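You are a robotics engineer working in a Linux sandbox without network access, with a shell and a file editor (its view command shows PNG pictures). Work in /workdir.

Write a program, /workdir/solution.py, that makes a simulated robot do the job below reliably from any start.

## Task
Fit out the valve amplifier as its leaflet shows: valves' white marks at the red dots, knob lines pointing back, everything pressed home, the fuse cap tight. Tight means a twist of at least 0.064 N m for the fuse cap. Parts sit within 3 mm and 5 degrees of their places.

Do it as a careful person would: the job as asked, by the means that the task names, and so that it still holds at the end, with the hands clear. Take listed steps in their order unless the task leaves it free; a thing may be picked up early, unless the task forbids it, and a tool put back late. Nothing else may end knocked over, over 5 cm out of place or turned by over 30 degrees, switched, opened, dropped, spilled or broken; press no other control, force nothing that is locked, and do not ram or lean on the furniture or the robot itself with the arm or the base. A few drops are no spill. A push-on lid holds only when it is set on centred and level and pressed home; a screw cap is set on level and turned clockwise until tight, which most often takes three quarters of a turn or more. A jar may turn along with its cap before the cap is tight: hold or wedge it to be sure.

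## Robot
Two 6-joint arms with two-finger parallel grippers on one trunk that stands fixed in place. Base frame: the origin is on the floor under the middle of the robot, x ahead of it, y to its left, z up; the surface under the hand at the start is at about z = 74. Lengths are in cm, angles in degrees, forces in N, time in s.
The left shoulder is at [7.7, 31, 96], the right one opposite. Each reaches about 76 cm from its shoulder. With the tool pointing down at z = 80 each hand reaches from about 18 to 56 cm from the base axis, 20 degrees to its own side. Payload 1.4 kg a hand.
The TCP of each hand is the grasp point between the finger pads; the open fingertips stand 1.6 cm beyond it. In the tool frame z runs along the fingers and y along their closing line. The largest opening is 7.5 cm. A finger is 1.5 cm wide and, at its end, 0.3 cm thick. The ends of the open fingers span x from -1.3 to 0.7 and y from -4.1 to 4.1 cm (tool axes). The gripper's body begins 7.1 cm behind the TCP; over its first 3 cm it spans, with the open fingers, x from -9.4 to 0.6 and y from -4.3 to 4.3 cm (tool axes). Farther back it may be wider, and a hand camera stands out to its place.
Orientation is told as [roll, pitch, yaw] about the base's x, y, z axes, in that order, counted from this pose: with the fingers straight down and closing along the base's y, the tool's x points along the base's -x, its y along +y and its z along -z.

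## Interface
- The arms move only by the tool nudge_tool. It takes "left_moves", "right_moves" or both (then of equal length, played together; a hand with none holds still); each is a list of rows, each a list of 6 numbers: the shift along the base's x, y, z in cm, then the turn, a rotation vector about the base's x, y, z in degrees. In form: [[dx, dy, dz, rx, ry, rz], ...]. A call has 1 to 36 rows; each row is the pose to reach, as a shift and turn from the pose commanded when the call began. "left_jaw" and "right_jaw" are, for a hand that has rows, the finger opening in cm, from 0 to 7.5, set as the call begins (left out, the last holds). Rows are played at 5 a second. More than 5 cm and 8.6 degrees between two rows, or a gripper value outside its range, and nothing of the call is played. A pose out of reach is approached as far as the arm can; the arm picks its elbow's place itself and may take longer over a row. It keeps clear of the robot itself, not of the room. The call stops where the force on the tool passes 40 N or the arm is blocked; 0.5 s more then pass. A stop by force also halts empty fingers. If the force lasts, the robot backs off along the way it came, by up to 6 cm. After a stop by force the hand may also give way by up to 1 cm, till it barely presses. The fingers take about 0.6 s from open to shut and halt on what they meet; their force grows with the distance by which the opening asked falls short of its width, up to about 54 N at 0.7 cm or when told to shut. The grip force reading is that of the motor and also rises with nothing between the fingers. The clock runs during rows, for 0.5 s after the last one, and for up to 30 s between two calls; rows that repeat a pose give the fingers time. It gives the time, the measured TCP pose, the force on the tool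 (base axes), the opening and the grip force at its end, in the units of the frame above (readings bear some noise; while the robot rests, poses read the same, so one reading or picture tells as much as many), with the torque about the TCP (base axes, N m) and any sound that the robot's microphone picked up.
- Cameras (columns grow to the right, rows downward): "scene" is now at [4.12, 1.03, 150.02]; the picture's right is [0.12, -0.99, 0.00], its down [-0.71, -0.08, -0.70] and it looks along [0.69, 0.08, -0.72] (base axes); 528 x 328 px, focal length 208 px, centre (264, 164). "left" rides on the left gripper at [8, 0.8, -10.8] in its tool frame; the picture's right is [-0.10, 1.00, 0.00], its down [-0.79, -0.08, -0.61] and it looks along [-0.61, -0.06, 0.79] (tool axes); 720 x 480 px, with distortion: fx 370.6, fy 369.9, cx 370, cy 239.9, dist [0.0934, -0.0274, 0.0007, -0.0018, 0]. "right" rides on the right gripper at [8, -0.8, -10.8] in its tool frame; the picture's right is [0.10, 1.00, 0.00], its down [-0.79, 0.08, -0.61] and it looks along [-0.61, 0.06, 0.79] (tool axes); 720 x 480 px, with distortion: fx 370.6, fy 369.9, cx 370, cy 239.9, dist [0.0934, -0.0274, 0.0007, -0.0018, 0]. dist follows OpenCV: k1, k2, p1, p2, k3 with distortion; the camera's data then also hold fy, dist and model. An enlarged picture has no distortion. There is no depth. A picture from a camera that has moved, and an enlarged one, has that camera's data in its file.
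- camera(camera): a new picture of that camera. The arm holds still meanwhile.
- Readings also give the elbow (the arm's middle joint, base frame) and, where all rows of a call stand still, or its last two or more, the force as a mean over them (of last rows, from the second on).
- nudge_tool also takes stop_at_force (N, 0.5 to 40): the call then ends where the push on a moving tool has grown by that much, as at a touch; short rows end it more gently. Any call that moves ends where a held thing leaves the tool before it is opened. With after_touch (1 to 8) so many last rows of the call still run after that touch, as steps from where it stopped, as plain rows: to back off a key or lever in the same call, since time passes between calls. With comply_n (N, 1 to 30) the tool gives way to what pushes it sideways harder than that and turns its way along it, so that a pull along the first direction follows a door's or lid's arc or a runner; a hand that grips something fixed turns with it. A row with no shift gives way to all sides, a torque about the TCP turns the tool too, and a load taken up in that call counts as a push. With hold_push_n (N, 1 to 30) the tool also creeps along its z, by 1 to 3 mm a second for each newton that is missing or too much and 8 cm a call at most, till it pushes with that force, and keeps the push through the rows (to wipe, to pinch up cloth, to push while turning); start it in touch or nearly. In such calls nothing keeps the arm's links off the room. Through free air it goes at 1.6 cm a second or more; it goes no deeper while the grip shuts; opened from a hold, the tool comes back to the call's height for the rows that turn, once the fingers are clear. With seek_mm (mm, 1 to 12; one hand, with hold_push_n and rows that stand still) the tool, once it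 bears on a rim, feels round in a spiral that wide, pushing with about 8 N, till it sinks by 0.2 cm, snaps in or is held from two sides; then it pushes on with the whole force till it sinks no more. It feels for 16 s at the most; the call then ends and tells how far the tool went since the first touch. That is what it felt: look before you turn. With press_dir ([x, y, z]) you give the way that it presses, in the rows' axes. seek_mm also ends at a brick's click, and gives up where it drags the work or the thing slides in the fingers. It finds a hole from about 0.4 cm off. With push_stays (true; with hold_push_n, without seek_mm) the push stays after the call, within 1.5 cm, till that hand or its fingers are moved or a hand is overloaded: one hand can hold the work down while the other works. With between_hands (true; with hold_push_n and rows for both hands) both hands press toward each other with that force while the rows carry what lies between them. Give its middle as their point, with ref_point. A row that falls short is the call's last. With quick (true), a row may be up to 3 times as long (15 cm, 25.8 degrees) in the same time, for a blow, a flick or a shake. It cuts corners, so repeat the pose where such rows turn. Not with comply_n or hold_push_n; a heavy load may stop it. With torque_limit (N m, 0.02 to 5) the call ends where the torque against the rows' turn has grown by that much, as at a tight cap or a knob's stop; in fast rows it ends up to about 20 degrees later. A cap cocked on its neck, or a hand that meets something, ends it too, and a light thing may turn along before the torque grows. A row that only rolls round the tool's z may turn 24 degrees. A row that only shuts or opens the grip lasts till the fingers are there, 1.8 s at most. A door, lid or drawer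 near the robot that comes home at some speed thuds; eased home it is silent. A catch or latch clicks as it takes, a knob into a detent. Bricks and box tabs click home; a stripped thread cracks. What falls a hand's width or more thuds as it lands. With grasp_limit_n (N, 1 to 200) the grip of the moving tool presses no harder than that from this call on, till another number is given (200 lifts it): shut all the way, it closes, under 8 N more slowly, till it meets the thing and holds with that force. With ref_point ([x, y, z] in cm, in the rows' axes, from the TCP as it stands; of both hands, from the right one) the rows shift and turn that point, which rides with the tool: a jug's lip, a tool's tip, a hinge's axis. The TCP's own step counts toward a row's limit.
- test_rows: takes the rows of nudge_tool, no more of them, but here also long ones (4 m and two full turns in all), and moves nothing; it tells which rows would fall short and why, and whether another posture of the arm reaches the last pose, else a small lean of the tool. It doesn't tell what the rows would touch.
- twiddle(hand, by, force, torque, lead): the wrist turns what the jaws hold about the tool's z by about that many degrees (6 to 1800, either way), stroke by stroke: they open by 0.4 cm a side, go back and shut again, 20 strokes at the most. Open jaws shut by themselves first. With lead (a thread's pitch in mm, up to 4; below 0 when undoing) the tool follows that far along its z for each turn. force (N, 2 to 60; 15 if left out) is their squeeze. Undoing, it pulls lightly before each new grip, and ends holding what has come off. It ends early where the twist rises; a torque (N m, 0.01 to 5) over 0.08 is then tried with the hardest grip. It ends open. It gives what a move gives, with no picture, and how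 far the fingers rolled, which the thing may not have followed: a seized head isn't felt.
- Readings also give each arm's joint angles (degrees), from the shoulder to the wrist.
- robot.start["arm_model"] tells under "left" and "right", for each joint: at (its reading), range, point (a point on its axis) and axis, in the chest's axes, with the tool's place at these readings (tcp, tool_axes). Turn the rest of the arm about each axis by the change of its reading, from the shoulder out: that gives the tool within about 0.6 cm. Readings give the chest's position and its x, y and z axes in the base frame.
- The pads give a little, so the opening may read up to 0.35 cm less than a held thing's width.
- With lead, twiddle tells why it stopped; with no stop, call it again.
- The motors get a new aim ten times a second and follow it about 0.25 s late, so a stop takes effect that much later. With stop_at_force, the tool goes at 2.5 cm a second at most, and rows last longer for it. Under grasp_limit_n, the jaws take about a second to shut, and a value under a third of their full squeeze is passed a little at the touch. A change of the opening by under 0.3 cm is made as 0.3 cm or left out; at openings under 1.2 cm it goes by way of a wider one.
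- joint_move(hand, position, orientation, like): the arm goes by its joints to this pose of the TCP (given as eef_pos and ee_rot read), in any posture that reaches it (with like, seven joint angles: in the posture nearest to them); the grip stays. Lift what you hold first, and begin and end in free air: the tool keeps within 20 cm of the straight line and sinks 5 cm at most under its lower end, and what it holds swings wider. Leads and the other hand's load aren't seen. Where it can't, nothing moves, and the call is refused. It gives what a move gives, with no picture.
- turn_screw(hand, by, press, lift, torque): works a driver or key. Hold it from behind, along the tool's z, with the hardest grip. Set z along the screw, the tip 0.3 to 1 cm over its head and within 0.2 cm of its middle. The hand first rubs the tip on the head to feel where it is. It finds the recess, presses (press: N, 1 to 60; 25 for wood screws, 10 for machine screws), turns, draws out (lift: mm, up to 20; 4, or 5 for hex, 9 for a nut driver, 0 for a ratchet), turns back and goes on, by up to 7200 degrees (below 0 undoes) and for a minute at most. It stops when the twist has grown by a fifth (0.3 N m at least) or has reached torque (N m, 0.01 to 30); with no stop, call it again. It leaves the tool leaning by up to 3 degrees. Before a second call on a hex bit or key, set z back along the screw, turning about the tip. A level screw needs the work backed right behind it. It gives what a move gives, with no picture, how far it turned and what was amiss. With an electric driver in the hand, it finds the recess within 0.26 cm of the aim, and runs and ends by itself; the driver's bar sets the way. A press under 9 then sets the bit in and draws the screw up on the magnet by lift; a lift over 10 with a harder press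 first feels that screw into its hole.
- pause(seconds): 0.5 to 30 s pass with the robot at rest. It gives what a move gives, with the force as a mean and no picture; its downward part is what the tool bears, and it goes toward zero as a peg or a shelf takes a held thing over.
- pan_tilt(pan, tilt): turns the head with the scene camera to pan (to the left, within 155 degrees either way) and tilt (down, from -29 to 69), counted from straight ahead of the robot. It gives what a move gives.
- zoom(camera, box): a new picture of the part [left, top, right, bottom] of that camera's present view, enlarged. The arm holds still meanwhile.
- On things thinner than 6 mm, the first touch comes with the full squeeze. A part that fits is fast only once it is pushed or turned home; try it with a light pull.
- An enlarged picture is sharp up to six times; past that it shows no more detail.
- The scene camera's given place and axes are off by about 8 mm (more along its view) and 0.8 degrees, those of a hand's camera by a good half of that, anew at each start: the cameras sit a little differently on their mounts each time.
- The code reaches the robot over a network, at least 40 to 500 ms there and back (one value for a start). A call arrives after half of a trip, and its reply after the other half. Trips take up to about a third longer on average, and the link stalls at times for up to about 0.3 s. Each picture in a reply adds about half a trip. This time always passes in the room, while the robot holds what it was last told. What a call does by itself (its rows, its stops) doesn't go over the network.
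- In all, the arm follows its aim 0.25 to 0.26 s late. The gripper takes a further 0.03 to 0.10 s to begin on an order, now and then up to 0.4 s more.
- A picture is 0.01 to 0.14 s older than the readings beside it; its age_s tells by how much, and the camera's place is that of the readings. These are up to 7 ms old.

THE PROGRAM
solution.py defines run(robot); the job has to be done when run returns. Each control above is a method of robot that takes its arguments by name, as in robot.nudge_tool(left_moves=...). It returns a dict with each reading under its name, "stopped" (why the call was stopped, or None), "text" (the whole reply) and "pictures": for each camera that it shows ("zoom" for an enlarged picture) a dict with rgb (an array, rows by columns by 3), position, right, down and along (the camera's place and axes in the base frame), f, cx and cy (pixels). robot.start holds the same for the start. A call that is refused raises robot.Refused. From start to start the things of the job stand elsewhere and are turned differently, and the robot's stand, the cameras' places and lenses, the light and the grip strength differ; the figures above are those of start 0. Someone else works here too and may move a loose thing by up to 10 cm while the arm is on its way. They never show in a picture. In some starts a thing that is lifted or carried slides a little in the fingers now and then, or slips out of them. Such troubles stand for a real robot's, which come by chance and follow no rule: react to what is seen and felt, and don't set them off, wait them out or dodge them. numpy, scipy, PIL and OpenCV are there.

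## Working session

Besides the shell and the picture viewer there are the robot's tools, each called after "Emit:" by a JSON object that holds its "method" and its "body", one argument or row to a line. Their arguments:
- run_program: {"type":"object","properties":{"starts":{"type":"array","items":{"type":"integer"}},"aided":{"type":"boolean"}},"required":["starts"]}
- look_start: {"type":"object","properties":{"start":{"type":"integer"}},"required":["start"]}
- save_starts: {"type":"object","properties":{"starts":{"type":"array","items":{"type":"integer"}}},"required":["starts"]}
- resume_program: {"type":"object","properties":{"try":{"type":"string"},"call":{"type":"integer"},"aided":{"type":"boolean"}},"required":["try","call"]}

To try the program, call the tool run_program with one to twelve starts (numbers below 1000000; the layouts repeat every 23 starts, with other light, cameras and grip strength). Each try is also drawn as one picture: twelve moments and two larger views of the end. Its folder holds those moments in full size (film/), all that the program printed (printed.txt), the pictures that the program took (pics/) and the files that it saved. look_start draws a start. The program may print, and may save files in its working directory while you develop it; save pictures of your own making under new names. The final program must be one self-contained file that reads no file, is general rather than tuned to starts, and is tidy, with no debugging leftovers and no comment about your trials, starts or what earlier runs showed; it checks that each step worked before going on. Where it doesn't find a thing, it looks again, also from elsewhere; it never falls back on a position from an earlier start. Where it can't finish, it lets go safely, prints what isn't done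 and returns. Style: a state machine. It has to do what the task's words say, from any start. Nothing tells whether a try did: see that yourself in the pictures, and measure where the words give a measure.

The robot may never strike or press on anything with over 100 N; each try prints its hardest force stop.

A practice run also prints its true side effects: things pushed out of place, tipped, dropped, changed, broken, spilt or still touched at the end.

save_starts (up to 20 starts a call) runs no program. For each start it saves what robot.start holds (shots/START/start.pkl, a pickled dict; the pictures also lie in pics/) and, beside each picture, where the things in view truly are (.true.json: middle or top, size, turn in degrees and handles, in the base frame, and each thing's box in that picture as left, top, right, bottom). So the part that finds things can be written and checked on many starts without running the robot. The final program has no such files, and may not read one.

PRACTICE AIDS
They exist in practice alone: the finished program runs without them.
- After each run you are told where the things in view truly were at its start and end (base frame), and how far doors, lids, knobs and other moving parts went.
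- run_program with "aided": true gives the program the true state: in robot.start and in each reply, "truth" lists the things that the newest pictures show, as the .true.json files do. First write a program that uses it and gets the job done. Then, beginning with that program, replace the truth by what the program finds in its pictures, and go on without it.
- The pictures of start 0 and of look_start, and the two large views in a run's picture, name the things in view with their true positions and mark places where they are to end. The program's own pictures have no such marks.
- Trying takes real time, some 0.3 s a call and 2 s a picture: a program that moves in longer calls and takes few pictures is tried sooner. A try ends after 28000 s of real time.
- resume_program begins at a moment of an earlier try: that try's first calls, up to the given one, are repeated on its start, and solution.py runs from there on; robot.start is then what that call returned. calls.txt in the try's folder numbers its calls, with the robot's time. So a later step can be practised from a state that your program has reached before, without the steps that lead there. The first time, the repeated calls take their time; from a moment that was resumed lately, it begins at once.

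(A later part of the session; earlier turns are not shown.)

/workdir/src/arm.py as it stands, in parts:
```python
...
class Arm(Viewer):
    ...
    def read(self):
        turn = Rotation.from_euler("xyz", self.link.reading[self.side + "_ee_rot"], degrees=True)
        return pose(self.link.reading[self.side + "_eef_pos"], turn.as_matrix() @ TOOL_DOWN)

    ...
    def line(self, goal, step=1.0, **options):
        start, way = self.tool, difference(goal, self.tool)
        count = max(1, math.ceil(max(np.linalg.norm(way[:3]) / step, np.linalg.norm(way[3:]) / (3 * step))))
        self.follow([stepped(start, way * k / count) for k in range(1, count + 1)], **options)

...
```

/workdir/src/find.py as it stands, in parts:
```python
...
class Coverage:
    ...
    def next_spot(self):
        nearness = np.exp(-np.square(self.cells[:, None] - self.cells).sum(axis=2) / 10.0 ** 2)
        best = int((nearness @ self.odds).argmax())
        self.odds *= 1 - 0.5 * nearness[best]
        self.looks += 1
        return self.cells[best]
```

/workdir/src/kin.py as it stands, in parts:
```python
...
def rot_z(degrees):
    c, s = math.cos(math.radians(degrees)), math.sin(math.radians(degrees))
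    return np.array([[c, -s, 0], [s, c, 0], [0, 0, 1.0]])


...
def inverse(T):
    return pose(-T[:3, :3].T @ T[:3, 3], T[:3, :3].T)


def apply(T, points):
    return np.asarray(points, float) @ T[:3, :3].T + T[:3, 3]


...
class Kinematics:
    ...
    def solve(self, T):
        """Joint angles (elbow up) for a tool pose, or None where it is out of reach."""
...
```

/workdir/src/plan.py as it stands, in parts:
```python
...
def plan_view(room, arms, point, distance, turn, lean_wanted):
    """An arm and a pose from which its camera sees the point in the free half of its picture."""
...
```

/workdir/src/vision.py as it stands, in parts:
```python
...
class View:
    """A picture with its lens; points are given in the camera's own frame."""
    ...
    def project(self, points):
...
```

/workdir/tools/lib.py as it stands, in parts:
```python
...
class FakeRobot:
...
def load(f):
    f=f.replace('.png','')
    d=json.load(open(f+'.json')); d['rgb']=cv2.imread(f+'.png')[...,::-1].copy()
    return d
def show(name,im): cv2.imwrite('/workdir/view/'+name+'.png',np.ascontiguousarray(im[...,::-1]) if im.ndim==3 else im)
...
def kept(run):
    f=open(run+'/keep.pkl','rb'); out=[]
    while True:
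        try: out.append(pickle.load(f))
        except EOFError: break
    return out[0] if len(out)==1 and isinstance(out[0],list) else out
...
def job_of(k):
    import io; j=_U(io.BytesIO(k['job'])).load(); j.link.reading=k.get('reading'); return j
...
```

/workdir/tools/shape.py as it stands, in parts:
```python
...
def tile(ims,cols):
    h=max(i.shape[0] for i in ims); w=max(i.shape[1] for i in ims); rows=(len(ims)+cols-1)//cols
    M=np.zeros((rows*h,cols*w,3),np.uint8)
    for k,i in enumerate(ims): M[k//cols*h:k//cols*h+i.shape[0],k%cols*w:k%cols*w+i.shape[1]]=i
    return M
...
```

```bash
cd /workdir; cat exp/dbg.py exp/f1.py exp/u.py exp/r.py; cat tools/brief.sh; ls runs | tail -12
```

```text
import pickle, time, traceback, copy, base64
np.set_printoptions(precision=2,suppress=True,linewidth=220)
LOGF=open('log.txt','w'); KEEPF=open('keep.pkl','wb'); JOB=[None]; LAST={}
def log(*a): print(*a,file=LOGF,flush=True)
def keep(**k): pickle.dump(k,KEEPF); KEEPF.flush()
def ncall(): return JOB[0].link.robot._n-1+globals().get('OFFSET',0)
def truth_of(part):
    j=JOB[0]; c=[t for t in j.link.reading.get('truth') or [] if part is not None and t['name']==TRUE_NAME.get(part.name,part.name)]
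    at=(j.arm.tool@j.arm.held)[:3,3] if j.arm is not None and j.arm.held is not None and part is j.part else part.place[:3,3] if part is not None and part.place is not None else 0
    return min(c,key=lambda t:np.linalg.norm(vec(*t['centre'])-at)) if c else None
def tstr(t): return '' if t is None else 'T%s/%g/%g'%(tuple(t['centre']),t['yaw']+90,t['tilt'])
def snapshot(j):
    robot=j.link.robot; reading=j.link.reading; j.link.robot=j.link.reading=None; rgb=[a.lens.rgb for a in j.arms+[j.head]]
    for a in j.arms+[j.head]: a.lens.rgb=None
    first=j.__dict__.pop('prepare',None); b=freeze(j)
    j.link.robot,j.link.reading=robot,reading
    for a,r in zip(j.arms+[j.head],rgb): a.lens.rgb=r
    return b
class _P(pickle.Pickler):
    def persistent_id(s,o): return o.__name__ if isinstance(o,type) and globals().get(o.__name__) is o and (o.__name__=='Plan' or o.__module__ not in ('builtins','collections')) and not o.__module__.startswith(('numpy','scipy')) else None
class _U(pickle.Unpickler):
    def persistent_load(s,n): return globals()[n]
def freeze(o):
    import io; f=io.BytesIO(); _P(f,4).dump(o); return f.getvalue()
def thaw(b):
    import io; return _U(io.BytesIO(b)).load()
_call=Link.call
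def call(s,name,**k):
    r=_call(s,name,**k); j=JOB[0]; a=j.arm if j else None
    extra=[l for l in r['text'].split('\n') if l.startswith('heard') or 'short' in l]
    if a is not None and (j.verbose or extra or r['stopped']):
        rows=k.get(a.side+'_moves'); cmd=stepped(a.command,np.array(rows[-1])) if rows else a.command; qc=a.kinematics.solve(cmd)
        where='off=%s'%j.offset()[[0,1,2,3,4,5]] if a.held is not None else 'p=%s'%a.tool[:3,3]
        log(f"   #{ncall()} {name[:5]}{len(rows or [])} t={r['time']:.0f} {where} tr={None if qc is None else qc-a.joints} Fz={a.force[2]:.0f} Mz={r[a.side+'_torque'][2]} o={a.opening}/{r[a.side+'_finger_force']}",tstr(truth_of(j.part)),r['stopped'] or '',*extra)
    return r
Link.call=call
_vinit=View.__init__
def vinit(s,p): _vinit(s,p); s.n=ncall() if JOB[0] else -1
View.__init__=vinit
def _wrap(f,kind):
    def g(arm,view,thing,room,*a,**k):
        views=[view]
        j=JOB[0]; before=arm.tool; held=arm.held; place=thing.place; t=time.process_time(); snap=snapshot(j)
        fit=f(arm,view,thing,room,*a,**k)
        keep(kind=kind,name=thing.name,ns=[v.n for v in views],side=arm.side,job=snap,reading={k:v for k,v in j.link.reading.items() if k not in('pictures',)},T=fit.T,support=fit.support,count=fit.count)
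        more=''
        if kind=='held': more='dheld=%s'%own_step(arm.held,held)
        elif thing is not room.amplifier: more='at=%s %.0f d=%s %s'%(thing.place[:3,3],rotvec(thing.place[:3,:3])[2],difference(thing.place,place)[[0,1,2,5]],tstr(truth_of(thing)))
        if fit.count>8 or thing is not room.amplifier: log(f'  #{views[-1].n} {kind} {thing.name} {fit.support:.2f}/{fit.count} dtool={difference(arm.tool,before)}',more,'off=%s'%j.offset() if arm.held is not None else '','%.1fs'%(time.process_time()-t))
        return fit
    return g
sight=_wrap(sight,'sight'); sight_held=_wrap(sight_held,'held')
_hul=Job.height_under_load
def hul(j,f):
    snap=snapshot(j); h=_hul(j,f); keep(kind='load',name='amplifier',n=ncall(),job=snap,h=h); log(f'  #{ncall()} height {h:.2f} read {j.offset()[2]:.2f} at {f} N',tstr(truth_of(j.part))); return h
Job.height_under_load=hul
class Halt(BaseException): pass
STATES='prepare find_amplifier survey search choose inspect approach reach grasp lift set_aside carry align insert press lower set_on screw regrip release check recover finish'.split()+globals().get('MORE_STATES',[])
def _state(name):
    f=getattr(Job,name)
    def g(j):
        p=j.plan
        log(f"[{ncall()}] {name} {j.part and j.part.name} t={j.link.reading['time']:.0f} cpu={time.process_time():.0f}",(p.arm.side,p.lean,p.pick_heading,p.seat_heading,round(float(p.cost),1),None if p.spot is None else p.spot[:2,3]) if name=='approach' else '')
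        keep(kind='state',name=name,part=j.part and j.part.name,n=ncall(),job=snapshot(j))
        if globals().get('UNTIL') and UNTIL(j,name): raise Halt()
        try: return f(j)
        except (Trouble,j.link.robot.Refused) as e: log('TROUBLE',name,j.part and j.part.name,repr(e)); raise
    g.__name__=name; setattr(Job,name,g)
for _n in STATES: _state(_n)
def drive(j,first=None):
    JOB[0]=j
    if first: j.prepare=getattr(j,first)
    try: j.run()
    except Halt: pass
    except Exception: log(traceback.format_exc()); print(traceback.format_exc()[-600:])
_seated=sight_seated
def sight_seated(arm,view,part,room):
    snap=snapshot(JOB[0]); fit,off=_seated(arm,view,part,room)
    keep(kind='seated',name=part.name,ns=[view.n],side=arm.side,job=snap,reading={k:v for k,v in JOB[0].link.reading.items() if k!='pictures'},T=fit.T,support=fit.support,count=fit.count)
    log(f'  #{view.n} seated {part.name} {fit.support:.2f}/{fit.count} off={off}',tstr(truth_of(part))); return fit,off
def resumed(robot,blob):
    j=thaw(base64.b64decode(blob)); j.link.robot,j.link.reading,j.link.sounds=robot,robot.start,[]; JOB[0]=j; return j
Job.verbose=True

SEEN={}
def note_truth(r):
    for t in r.get('truth') or []:
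        if JOB[0] and JOB[0].part is None: SEEN[(t['name'],tuple(t['centre']))]=t
_pic=Viewer.picture
def pic(s):
    r=s.link.robot.camera(camera=s.name); note_truth(r); return View(r['pictures'][s.name])
Viewer.picture=pic
_oinit=Outlook.__init__
def oinit(s,viewer,view,room):
    _oinit(s,viewer,view,room); keep(kind='outlook',name=viewer.name,n=view.n,job=snapshot(JOB[0]),reading={k:v for k,v in JOB[0].link.reading.items() if k!='pictures'}); log(f'  #{view.n} outlook {viewer.name} eye={s.eye}')
Outlook.__init__=oinit
_meas=Outlook.measure
def meas(s,thing,guess,view,doubt):
    t=time.process_time(); f=_meas(s,thing,guess,view,doubt)
    keep(kind='measure',name=thing.name,n=view.n,o=s.view.n,viewer=s.viewer.name,guess=guess,doubt=doubt,T=f.fit.T,support=f.fit.support,count=f.fit.count,place=f.place,likeness=f.likeness,job=snapshot(JOB[0]))
    log(f'  #{view.n} measure {thing.name} guess={guess[:2,3]} -> {f.place[:2,3]} {bearing(f.place[:3,0]):.0f}{"*" if f.turn_seen else ""} s={f.fit.support:.2f}/{f.fit.count} like={f.likeness:.2f} {time.process_time()-t:.1f}s')
    return f
Outlook.measure=meas
def compare(j):
    room=j.room; T=list(SEEN.values()); keep(kind='truth',truth=T)
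    a=[t for t in T if t['name']=='valve amplifier']
    if not a or room.amplifier.place is None: return
    A=pose((*a[0]['centre'][:2],74),rot_z(a[0]['yaw']+90))@pose((-.2,.1,0)); W=A@inverse(room.amplifier.place)
    log('CMP amp',own_step(room.amplifier.place,A)[[0,1,5]])
    for th in room.blocks+room.parts:
        c=[t for t in T if t['name']==TRUE_NAME.get(th.name,th.name)]
        if th.place is None: log('CMP',th.name,'MISSING',[t['centre'] for t in c]); continue
        P=W@th.place
        if not c: log('CMP',th.name,'no truth',P[:2,3]); continue
        t=min(c,key=lambda t:np.linalg.norm(P[:2,3]-t['centre'][:2]))
        log('CMP',th.name,P[:2,3]-t['centre'][:2],('%.0f%s'%(wrap(bearing(P[:3,0])-t['yaw']-90),'' if th.turn_seen or th.angular else '?')) if th.badge or th.angular else '')
def run(robot):
    j=Job(robot); JOB[0]=j; drive(j)
UNTIL=None
def run(robot):
    j=resumed(robot,BLOB)
    for p,f in zip(j.room.parts,parts_in_order()):
        k={a:getattr(p,a) for a in ('place','holder','turn_seen','former','likeness')}; p.__dict__.clear(); p.__dict__.update(f.__dict__); p.__dict__.update(k)
    drive(j,STATE)
#!/bin/bash
# brief.sh RUNDIR [pattern]
grep -E "height|^\[.*(approach|inspect|recover|set_aside)|TROUBLE|Traceback|heard|stopped|seated|short${2:+|$2}" $1/log.txt | sed -e 's/ tr=\[[^]]*\]//; s/stopped in row [0-9]* ([a-z]* hand): //; s/; the commanded pose is now the measured one//; s/ cpu=[0-9]*//; s/  */ /g; s/ off=\[[^]]*\] Fz/ Fz/' | cut -c1-${W:-150}
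029_start3
029_start6
030_start18
031_start18
032_start41
033_start41
034_start46
034_start50
034_start53
034_start56
034_start57
034_start67
```

```bash
cd /workdir && cat tools/lib.py tools/plans.py tools/fit.py tools/pics.py tools/blob.py; ls runs/034_start56; head -60 runs/034_start56/log.txt | cut -c1-260
```

```text
import sys,json,glob,pickle,os,time
from scipy import optimize
os.chdir('/workdir')
for f in ('kin','vision','model','parts','arm','plan','see','find','job'): exec(compile(open('src/%s.py'%f).read(),'src/%s.py'%f,'exec'))
exec(open('exp/aid.py').read())
np.set_printoptions(precision=2,suppress=True,linewidth=200)
class FakeRobot:
    def __init__(s,n): s.start=pickle.load(open('shots/%d/start.pkl'%n,'rb'))
def all_truth(n):
    out={}
    for m in (n,n+23):
        for f in glob.glob('shots/%d/pics/*.true.json'%m):
            d=json.load(open(f))
            for t in (d if isinstance(d,list) else d.get('things',d)): out[(t['name'],tuple(t['centre']))]=t
    return list(out.values())
def load(f):
    f=f.replace('.png','')
    d=json.load(open(f+'.json')); d['rgb']=cv2.imread(f+'.png')[...,::-1].copy()
    return d
def show(name,im): cv2.imwrite('/workdir/view/'+name+'.png',np.ascontiguousarray(im[...,::-1]) if im.ndim==3 else im)
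s_=open('tools/shape.py').read(); exec(s_[s_.index('def draw'):])
def kept(run):
    f=open(run+'/keep.pkl','rb'); out=[]
    while True:
        try: out.append(pickle.load(f))
        except EOFError: break
    return out[0] if len(out)==1 and isinstance(out[0],list) else out
class _U(pickle.Unpickler):
    def persistent_load(s,n): return globals()[n]
def job_of(k):
    import io; j=_U(io.BytesIO(k['job'])).load(); j.link.reading=k.get('reading'); return j
def views_of(run,k):
    f=pic_files(run); return [View(load(f[n])) for n in k['ns']]
def view_of(run,k):
    return View(load(pic_files(run)[k['n']]))
OFF={'021':113}
def pic_files(run):
    calls=[int(l.split()[0])-OFF.get(run[5:8],0) for l in open(run+'/calls.txt') if l.split()[3] in ('camera','zoom')]
    fs=[f for f in sorted(glob.glob(run+'/pics/*.png'),key=lambda f:int(f.split('/')[-1].split('_')[0])) if '/000_' not in f]
    return dict(zip(calls[::-1],fs[::-1]))
def run_truth(run):
    out={}
    for k in kept(run):
        for t in k.get('truth') or []: out[(t['name'],tuple(t['centre']))]=t
    return list(out.values())
def find_run(s):
    a=s.split(':'); return sorted(glob.glob('runs/%s_start%s'%(a[0],a[1] if len(a)>1 else '*')))[0]
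def fresh(j):
    for p,f in zip(j.room.parts,parts_in_order()):
        k={a:getattr(p,a) for a in ('place','fitted')}; p.__dict__.clear(); p.__dict__.update(f.__dict__); p.__dict__.update(k)
    return j
exec(open('/workdir/tools/lib.py').read())
def layout_truth(n):
    T=all_truth(n)
    for r in glob.glob('runs/0[2-9]*_start*'):
        if int(r.split('start')[1])%23==n and int(r[5:8])>=28 and os.path.exists(r+'/keep.pkl'):
            T+=[t for k in kept(r) if k['kind']=='truth' for t in k['truth']]
    return list({(t['name'],tuple(t['centre'])):t for t in T}.values())
def setup(n):
    j=Job(FakeRobot(n)); room_from_truth(j.room,layout_truth(n),amp_of(n)); return j
if __name__=='__main__':
  if os.environ.get('X'): exec(os.environ['X'])
  for n in map(int,sys.argv[1:]):
    j=setup(n); out=[]; t=time.time()
    for p in j.room.parts:
        if p.place is None: out.append(p.name+' unknown')
        else:
            t1=time.time(); pl=Planner(j.room,j.arms,p).best(); out.append(p.name[:3]+(' NONE' if pl is None else ' %s%d/%d/%d c%.1f'%(pl.arm.side[0],pl.lean,pl.pick_heading,pl.seat_heading,pl.cost)+('' if pl.spot is None else ' SPOT %s %.0f (%.0fs)'%(pl.spot[:2,3],bearing(pl.spot[:3,0]),time.time()-t1))))
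        p.place=j.room.seat(p); p.holder=j.room.amplifier
    print(n,' | '.join(out),'%.0fs'%(time.time()-t))
exec(open('/workdir/tools/lib.py').read())
# usage: fit.py run n... : draws the kept fits whose last picture is call n (green fit; exp=1: expected pose)
run=find_run(sys.argv[1]); ims=[]; want=[int(a) for a in sys.argv[2:] if a.isdigit()]; names=[a for a in sys.argv[2:] if not a.isdigit()]
for k in kept(run):
    if 'ns' in k and (k['ns'][-1] in want or not want) and (not names or any(n in k['name'] for n in names)) and k['count']>0:
        j=job_of(k); arm=j.arms[k['side']=='right']; thing=[t for t in [j.room.amplifier]+j.room.parts+j.room.blocks if t.name==k['name']][0]
        T=inverse(arm.camera)@thing.place if 'exp' in os.environ else k['T']
        v=views_of(run,k)[-1]; m=Subject(thing,T,arm,j.room).marks(T)
        im=draw(v,T,visible_marks(v,T,m),crop=int(os.environ.get('crop',45)),size=(440,360)); cv2.putText(im,'%d %s %.2f'%(k['ns'][-1],k['name'],k['support']),(3,12),0,.45,(255,255,0),1); ims.append(im)
show('a',tile(ims[:16],min(len(ims),3 if len(ims)<10 else 4)))
exec(open('/workdir/tools/lib.py').read())
# usage: pics.py run:start n... [run:start n...] : montage of the pictures taken in these calls
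ims=[]; W=int(os.environ.get('W',528))
for a in sys.argv[1:]:
    if ':' in a: run=find_run(a); F=pic_files(run); continue
    im=load(F[int(a)])['rgb']; im=(255*(im/255)**float(os.environ.get('G',.8))).astype(np.uint8); im=cv2.resize(im,(W,W*2//3),interpolation=cv2.INTER_AREA if im.shape[1]>W else cv2.INTER_CUBIC)
    cv2.putText(im,'%s %s'%(run[5:],a),(3,14),0,.5,(255,255,0),1); ims.append(im)
show('a',tile(ims,min(1600//W,len(ims))))
exec(open('/workdir/tools/lib.py').read()); import base64
run=find_run(sys.argv[1])
k=[k for k in kept(run) if k['kind']=='state' and k['n']==int(sys.argv[2])][int(sys.argv[3]) if len(sys.argv)>3 else 0]
print(run,k['name'],k['part'],len(k['job'])); open('exp/blob.py','w').write('BLOB=%r\nSTATE=%r\nOFFSET=%d\n'%(base64.b64encode(k['job']).decode(),k['name'],k['n']+OFF.get(run[5:8],0)))
calls.txt
film
film.png
keep.pkl
log.txt
pics
printed.txt
solution.py
[0] prepare None t=0 cpu=0 
[0] find_amplifier None t=0 cpu=1 
TROUBLE find_amplifier None Stopped('the right arm stopped in row 14 (right hand): the arm was blocked (forearm on something outside); the commanded pose is now the measured one')
[3] recover None t=8 cpu=1 
[5] find_amplifier None t=9 cpu=1 
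TROUBLE find_amplifier None Stopped('the right arm stopped in row 4 (right hand): the arm was blocked (forearm on something outside); the commanded pose is now the measured one')
[7] recover None t=12 cpu=1 
[9] find_amplifier None t=14 cpu=1 
TROUBLE find_amplifier None Stopped('the right arm stopped in row 4 (right hand): the arm was blocked (forearm on something outside); the commanded pose is now the measured one')
[11] recover None t=16 cpu=1 
[13] find_amplifier None t=18 cpu=1 
TROUBLE find_amplifier None Stopped('the right arm stopped in row 4 (right hand): the arm was blocked (forearm on something outside); the commanded pose is now the measured one')
[15] recover None t=21 cpu=1 
[17] find_amplifier None t=23 cpu=1 
TROUBLE find_amplifier None Stopped('the right arm stopped in row 4 (right hand): the arm was blocked (forearm on something outside); the commanded pose is now the measured one')
[19] recover None t=25 cpu=1 
[21] find_amplifier None t=27 cpu=1 
TROUBLE find_amplifier None Stopped('the right arm stopped in row 4 (right hand): the arm was blocked (forearm on something outside); the commanded pose is now the measured one')
[23] recover None t=30 cpu=1 
[25] find_amplifier None t=31 cpu=1 
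TROUBLE find_amplifier None Stopped('the right arm stopped in row 4 (right hand): the arm was blocked (forearm on something outside); the commanded pose is now the measured one')
[27] recover None t=34 cpu=1 
[29] finish None t=36 cpu=1 
```

```bash
cd /workdir && head -12 runs/034_start56/calls.txt | cut -c1-400; python3 - <<'E'
exec(open('tools/lib.py').read())
for n in (0,10,11,13,14,18,21,33,34):
    try: s=FakeRobot(n).start
    except Exception as e: print(n,e); continue
    print(n,s['head pan, tilt'],s['left_joint angles'],s['right_joint angles'],s['left_eef_pos'],s['right_eef_pos'])
E
cat runs/034_start56/printed.txt | tail -8 | cut -c1-300
```

```text
1 3.1 s nudge_tool
2 6.8 s nudge_tool
3 7.8 s joint_move
4 8.6 s joint_move
5 9.4 s joint_move
6 11.2 s nudge_tool
7 12.1 s joint_move
8 12.9 s joint_move
9 13.8 s joint_move
10 15.7 s nudge_tool
11 16.5 s joint_move
12 17.4 s joint_move
0 [6.7, 45.9] [-29.8, 4.9, 0.0, 97.6, 77.3, 90.5, -29.6] [-36.4, 4.7, 0.0, 97.8, 77.1, 90.2, -36.3] [27.19, 44.85, 98.84] [25.37, -47.54, 98.84]
10 [54.7, 63.9] [-3.2, 0.3, 0.0, 102.0, 77.7, 90.4, -3.8] [-0.2, 7.9, 0.0, 118.2, 53.3, 90.2, -0.2] [28.91, 31.7, 99.0] [30.86, -30.15, 88.52]
11 [-58.5, 64.9] [-0.3, 4.6, 0.0, 89.1, 86.3, 90.4, -0.2] [-12.6, 0.3, 0.0, 93.7, 85.9, 90.3, -13.1] [30.58, 30.24, 102.71] [27.97, -36.02, 102.66]
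13 [33.2, 57.0] [-12.6, 9.2, 0.0, 92.3, 78.5, 90.3, -13.1] [-0.3, 8.0, 0.0, 118.3, 53.5, 90.4, -0.3] [32.25, 36.97, 99.02] [30.65, -30.26, 88.42]
14 [-38.4, 47.8] [0.1, 3.9, 0.0, 98.6, 78.2, 89.7, -0.2] [-58.8, 0.8, 0.0, 101.6, 77.1, 90.6, -58.9] [30.31, 29.87, 98.92] [15.86, -53.86, 99.0]
18 [41.6, 57.4] [-5.1, -2.4, 0.0, 104.8, 77.7, 90.3, -5.6] [50.3, 30.1, 0.0, 64.1, 85.8, 90.4, 50.1] [27.56, 32.47, 98.96] [27.31, 0.76, 99.0]
21 [-50.5, 57.0] [49.5, 28.3, 0.0, 66.5, 84.9, 89.6, 49.3] [2.5, -3.3, 0.0, 96.7, 86.8, 89.6, 2.3] [27.17, -0.14, 99.18] [26.79, -28.81, 102.88]
33 [29.7, 48.6] [-11.1, -7.3, 0.0, 109.5, 78.2, 90.3, -11.6] [-0.2, 7.9, 0.0, 118.2, 53.2, 90.2, -0.2] [24.85, 34.7, 98.89] [30.85, -30.15, 88.54]
34 [-61.2, 49.1] [51.5, 32.6, 0.0, 59.7, 87.3, 89.6, 51.3] [-18.0, -4.6, 0.0, 106.8, 77.7, 89.7, -18.5] [27.13, -2.24, 99.21] [25.57, -37.73, 98.96]
at the outset: the right arm stopped in row 14 (right hand): the arm was blocked (forearm on something outside); the commanded pose is now the measured one
at the outset: the right arm stopped in row 4 (right hand): the arm was blocked (forearm on something outside); the commanded pose is now the measured one
at the outset: the right arm stopped in row 4 (right hand): the arm was blocked (forearm on something outside); the commanded pose is now the measured one
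at the outset: the right arm stopped in row 4 (right hand): the arm was blocked (forearm on something outside); the commanded pose is now the measured one
at the outset: the right arm stopped in row 4 (right hand): the arm was blocked (forearm on something outside); the commanded pose is now the measured one
at the outset: the right arm stopped in row 4 (right hand): the arm was blocked (forearm on something outside); the commanded pose is now the measured one
at the outset: the right arm stopped in row 4 (right hand): the arm was blocked (forearm on something outside); the commanded pose is now the measured one
Not fitted: rectifier, output R, output L, driver, shield, fuse, fuse cap, small knob, large knob
```

View /workdir/runs/034_start56/film.png

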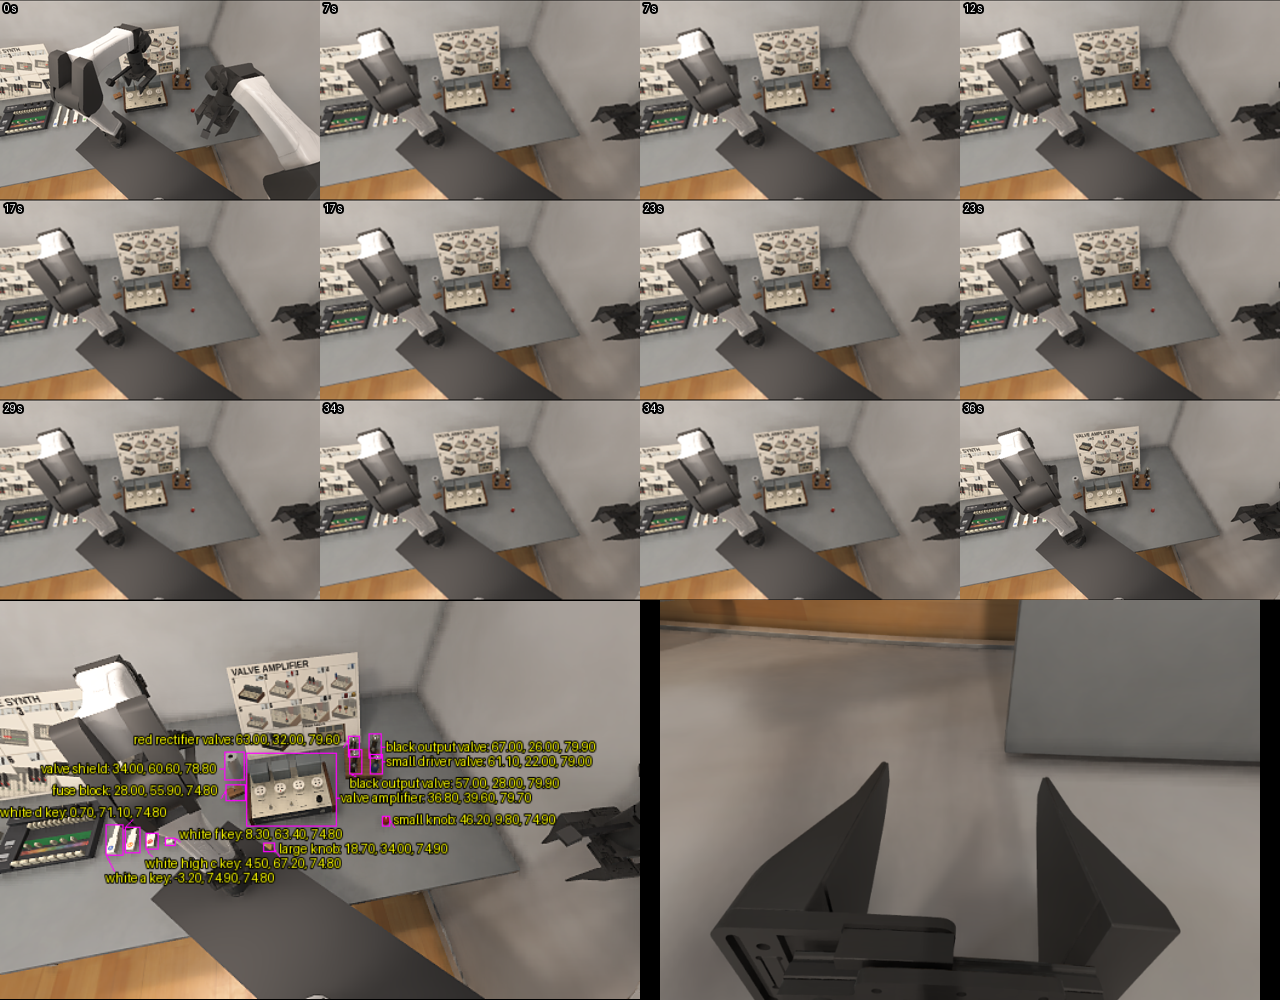

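```bash
cd /workdir && ls runs/034_start56/film runs/034_start56/pics | head -40; python3 - <<'E'
exec(open('tools/lib.py').read())
run='runs/034_start56'
for k in kept(run)[:6]:
    j=job_of(k); print(k['name'],k['n'])
    for a in j.arms: print('  ',a.side,a.resting,a.command[:3,3],a.kinematics.solve(a.command),a.kinematics.limits.T.tolist() if k['name']=='prepare' else '')
print(j.head.lens.pose)
E
```

```text
runs/034_start56/film:
00_0s.png
01_7s.png
02_7s.png
03_12s.png
04_17s.png
05_17s.png
06_23s.png
07_23s.png
08_29s.png
09_34s.png
10_34s.png
11_36s.png

runs/034_start56/pics:
000_left.json
000_left.png
000_right.json
000_right.png
000_scene.json
000_scene.png
prepare 0
   left [-11.7   -2.3  104.67  77.64  90.41 -12.21] [27.18 35.46 98.97] [-11.7   -2.3  104.67  77.64  90.41 -12.21] [[-148.0, -88.0, 2.0, -88.0, 2.0, -118.0], [173.0, 118.0, 175.0, 88.0, 178.0, 118.0]]
   right [50.3  30.08 63.87 84.87 90.32 50.19] [27.59  1.16 99.04] [50.3  30.08 63.87 84.87 90.32 50.19] [[-148.0, -88.0, 2.0, -88.0, 2.0, -118.0], [173.0, 118.0, 175.0, 88.0, 178.0, 118.0]]
find_amplifier 0
   left [-11.7   -2.3  104.67  77.64  90.41 -12.21] [27.18 35.46 98.97] [-11.7   -2.3  104.67  77.64  90.41 -12.21] 
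   right [50.3  30.08 63.87 84.87 90.32 50.19] [27.59  1.16 99.04] [50.3  30.08 63.87 84.87 90.32 50.19] 
recover 3
   left [-11.7   -2.3  104.67  77.64  90.41 -12.21] [13.89 50.4  98.97] [-66.11  -2.3  104.67  77.64  90.41 -12.21] 
   right [50.3  30.08 63.87 84.87 90.32 50.19] [ 43.45 -23.54  99.12] [ 4.83 29.15 65.02 83.59 90.35 50.3 ] 
find_amplifier 5
   left [-11.7   -2.3  104.67  77.64  90.41 -12.21] [13.87 50.24 98.91] [-65.91  -2.47 105.01  77.65  90.55 -12.01] 
   right [50.3  30.08 63.87 84.87 90.32 50.19] [ 43.38 -23.35  99.12] [ 5.08 29.11 65.1  83.62 90.28 50.36] 
recover 7
   left [-11.7   -2.3  104.67  77.64  90.41 -12.21] [13.87 50.24 98.91] [-65.91  -2.47 105.01  77.65  90.55 -12.01] 
   right [50.3  30.08 63.87 84.87 90.32 50.19] [ 43.48 -23.6   99.11] [ 4.89 29.18 64.95 83.6  90.71 50.35] 
find_amplifier 9
   left [-11.7   -2.3  104.67  77.64  90.41 -12.21] [13.86 50.25 98.91] [-65.94  -2.46 105.    77.65  90.55 -12.04] 
   right [50.3  30.08 63.87 84.87 90.32 50.19] [ 43.42 -23.42  99.13] [ 5.1  29.24 64.84 83.77 90.56 50.37] 
[[  0.57  -0.69   0.44   1.6 ]
 [ -0.82  -0.48   0.31   4.28]
 [  0.    -0.54  -0.84 148.39]
 [  0.     0.     0.     1.  ]]
```

```bash
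cd /workdir && python3 - <<'E'
exec(open('tools/lib.py').read())
ims=[]
for f,yaw in (('runs/034_start56/pics/000_scene',45),('shots/18/pics/000_scene',45),('shots/0/pics/000_scene',0),('shots/3/pics/000_scene',0),('shots/21/pics/000_scene',-45),('shots/14/pics/000_scene',-45)):
    d=load(f); v=View(d)
    xs=np.linspace(110,-10,360); ys=np.linspace(80,-90,510)
    P=np.array([[ (x,y,74) for y in ys] for x in xs])@rot_z(yaw).T
    px=v.project(apply(inverse(v.pose),P.reshape(-1,3))).reshape(360,510,2).astype(np.float32)
    im=cv2.remap(d['rgb'],px[...,0],px[...,1],cv2.INTER_LINEAR)
    for y in range(-80,81,20): 
        u=int((80-y)*3); cv2.line(im,(u,0),(u,8),(255,255,0)); cv2.putText(im,str(y),(u-10,20),0,.35,(255,255,0))
    for x in range(0,101,20): 
        u=int((110-x)*3); cv2.line(im,(500,u),(509,u),(255,255,0)); cv2.putText(im,str(x),(478,u+4),0,.35,(255,255,0))
    ims.append(im)
show('a',tile(ims,3))
E
```

```text
(no output)
```

View /workdir/view/a.png

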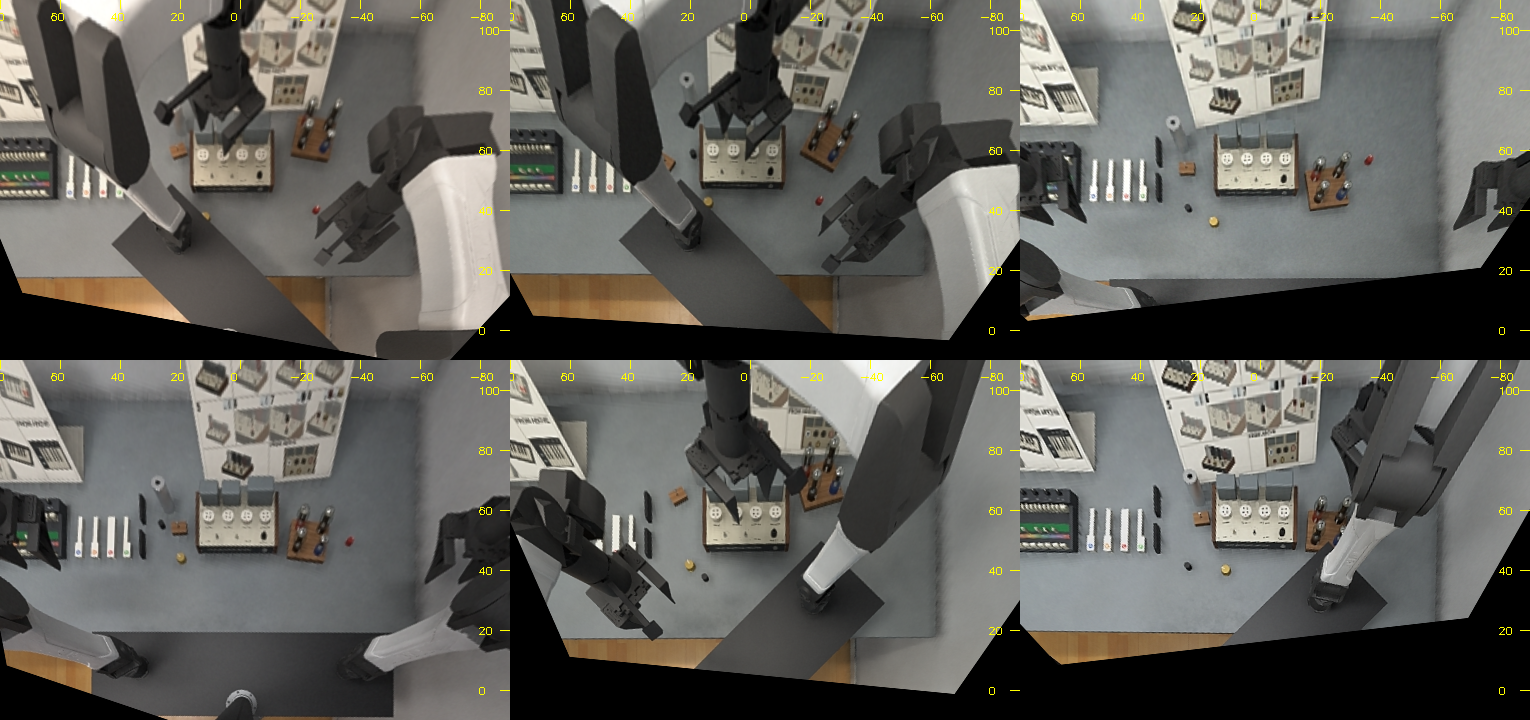

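```bash
cd /workdir && grep -nE "^\[.*(survey|search|choose)|outlook|measure small|TROUBLE" runs/034_start67/log.txt | cut -c1-170 | head -60; grep -E "outlook|measure small" runs/029_start21/log.txt | cut -c1-170
```

```text
3:  #5 outlook scene eye=[  1.49  -4.6  148.5 ]
4:  #8 outlook scene eye=[  1.38  -4.78 148.52]
6:[9] survey None t=10 cpu=2 
7:  #12 outlook scene eye=[  2.89  -5.12 146.11]
36:[20] search None t=12 cpu=8 
37:[20] search None t=12 cpu=8 
45:  #28 outlook right eye=[ 24.75 -46.26 100.6 ]
46:[28] search None t=28 cpu=10 
47:[28] search None t=28 cpu=10 
48:[28] search None t=28 cpu=10 
52:  #32 outlook right eye=[ 42.08 -29.93 100.86]
53:[32] search None t=33 cpu=10 
57:  #36 outlook right eye=[ 22.11 -49.34 100.45]
58:[36] search None t=38 cpu=11 
59:[36] search None t=38 cpu=11 
64:  #40 outlook right eye=[ 30.57  -7.12 102.5 ]
65:[40] search None t=44 cpu=11 
66:[40] search None t=44 cpu=12 
67:[40] search None t=44 cpu=12 
68:[40] choose None t=44 cpu=12 
119:[80] survey rectifier t=89 cpu=15 
122:  #84 outlook scene eye=[  2.89  -5.12 146.11]
123:[84] search rectifier t=94 cpu=15 
124:[84] search rectifier t=94 cpu=16 
128:  #88 outlook right eye=[ 24.73 -46.17 100.75]
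129:[88] search rectifier t=98 cpu=16 
130:[88] search rectifier t=98 cpu=16 
131:[88] search rectifier t=98 cpu=16 
135:  #92 outlook right eye=[ 42.15 -29.87 100.84]
136:[92] search rectifier t=103 cpu=16 
137:[92] search rectifier t=103 cpu=17 
141:  #96 outlook right eye=[ 22.37 -49.25 100.49]
142:[96] search rectifier t=108 cpu=17 
147:  #100 outlook right eye=[ 30.72  -7.2  103.05]
148:[100] search rectifier t=114 cpu=18 
149:[100] search rectifier t=114 cpu=18 
150:[100] search rectifier t=114 cpu=18 
151:[100] choose rectifier t=114 cpu=18 
196:[132] survey output R t=157 cpu=23 
199:  #136 outlook scene eye=[  2.89  -5.12 146.11]
200:[136] search output R t=161 cpu=23 
201:[136] search output R t=161 cpu=24 
205:  #140 outlook right eye=[ 24.8  -46.2  100.69]
206:[140] search output R t=166 cpu=24 
207:[140] search output R t=166 cpu=24 
211:  #144 outlook right eye=[ 38.77 -32.08 100.92]
212:[144] search output R t=170 cpu=24 
213:[144] search output R t=170 cpu=25 
217:  #148 outlook right eye=[ 22.3  -49.21 100.48]
218:[148] search output R t=174 cpu=25 
219:[148] search output R t=174 cpu=25 
224:  #152 outlook right eye=[ 30.77  -7.23 103.23]
225:[152] search output R t=181 cpu=26 
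226:[152] search output R t=181 cpu=26 
227:[152] search output R t=181 cpu=26 
228:[152] choose output R t=181 cpu=26 
277:[189] survey output L t=229 cpu=31 
280:  #193 outlook scene eye=[  2.89  -5.12 146.11]
281:[193] search output L t=234 cpu=31 
282:[193] search output L t=234 cpu=31 
  #5 outlook scene eye=[  0.68  -5.54 148.53]
  #8 outlook scene eye=[  1.29  -4.92 148.55]
  #12 outlook scene eye=[  1.5   -6.9  146.51]
  #29 outlook right eye=[ 22.91 -48.92 100.57]
  #33 outlook right eye=[  8.53 -45.96 104.59]
  #34 measure small knob guess=[ 11.62 -48.23] -> [ 11.67 -48.68] -41* s=0.94/211 like=0.88 0.2s
```

```bash
cd /workdir && cat > /tmp/a.py <<'E'
exec(open('/workdir/tools/lib.py').read())
run='runs/034_start67'
K=kept(run)
ks=[k for k in K if k['kind']=='state' and k['name']=='search'][:11]
rd=[k for k in K if 'reading' in k][0]['reading']
for k in ks:
    j=job_of(k); j.link.reading=rd
    c=j.coverage; p=c.next_spot(); t=time.time()
    arm,goal=plan_view(j.room,j.arms,p,30,0,0)
    i=np.linalg.norm(c.cells[:,:2]-(12.2,-47.3),axis=1).argmin()
    print(k['n'],p,arm and arm.side,None if goal is None else (goal@arm.mount)[:3,3],'odds at knob %.3f'%c.odds[i],'max %.2f'%c.odds.max(),'%.1fs'%(time.time()-t))
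E
python3 /tmp/a.py; python3 tools/pics.py 034:67 12 28 32 36 40
```

```text
20 [ 11.04 -37.02  75.  ] None None odds at knob 0.367 max 0.89 0.2s
20 [ 36.66 -56.61  75.  ] right [ 24.88 -46.37 100.62] odds at knob 0.367 max 0.88 0.1s
28 [ 13.8  -28.51  75.  ] None None odds at knob 0.363 max 0.88 0.2s
28 [ 11.09 -42.68  75.  ] None None odds at knob 0.231 max 0.88 0.2s
28 [ 56.29 -36.65  75.  ] right [ 42.27 -29.8  100.62] odds at knob 0.231 max 0.73 0.1s
32 [ 33.86 -59.46  75.  ] right [ 22.08 -49.22 100.62] odds at knob 0.231 max 0.69 0.1s
36 [ 13.8  -28.51  75.  ] None None odds at knob 0.229 max 0.69 0.2s
36 [ 39.14 -14.16  75.  ] right [ 30.7   -7.21 102.94] odds at knob 0.229 max 0.65 0.2s
40 [  5.43 -42.73  75.  ] None None odds at knob 0.169 max 0.65 0.2s
40 [ 13.75 -22.86  75.  ] None None odds at knob 0.169 max 0.65 0.2s
40 [ 13.94 -45.48  75.  ] right [  3.15 -43.68 102.94] odds at knob 0.097 max 0.65 0.2s
```

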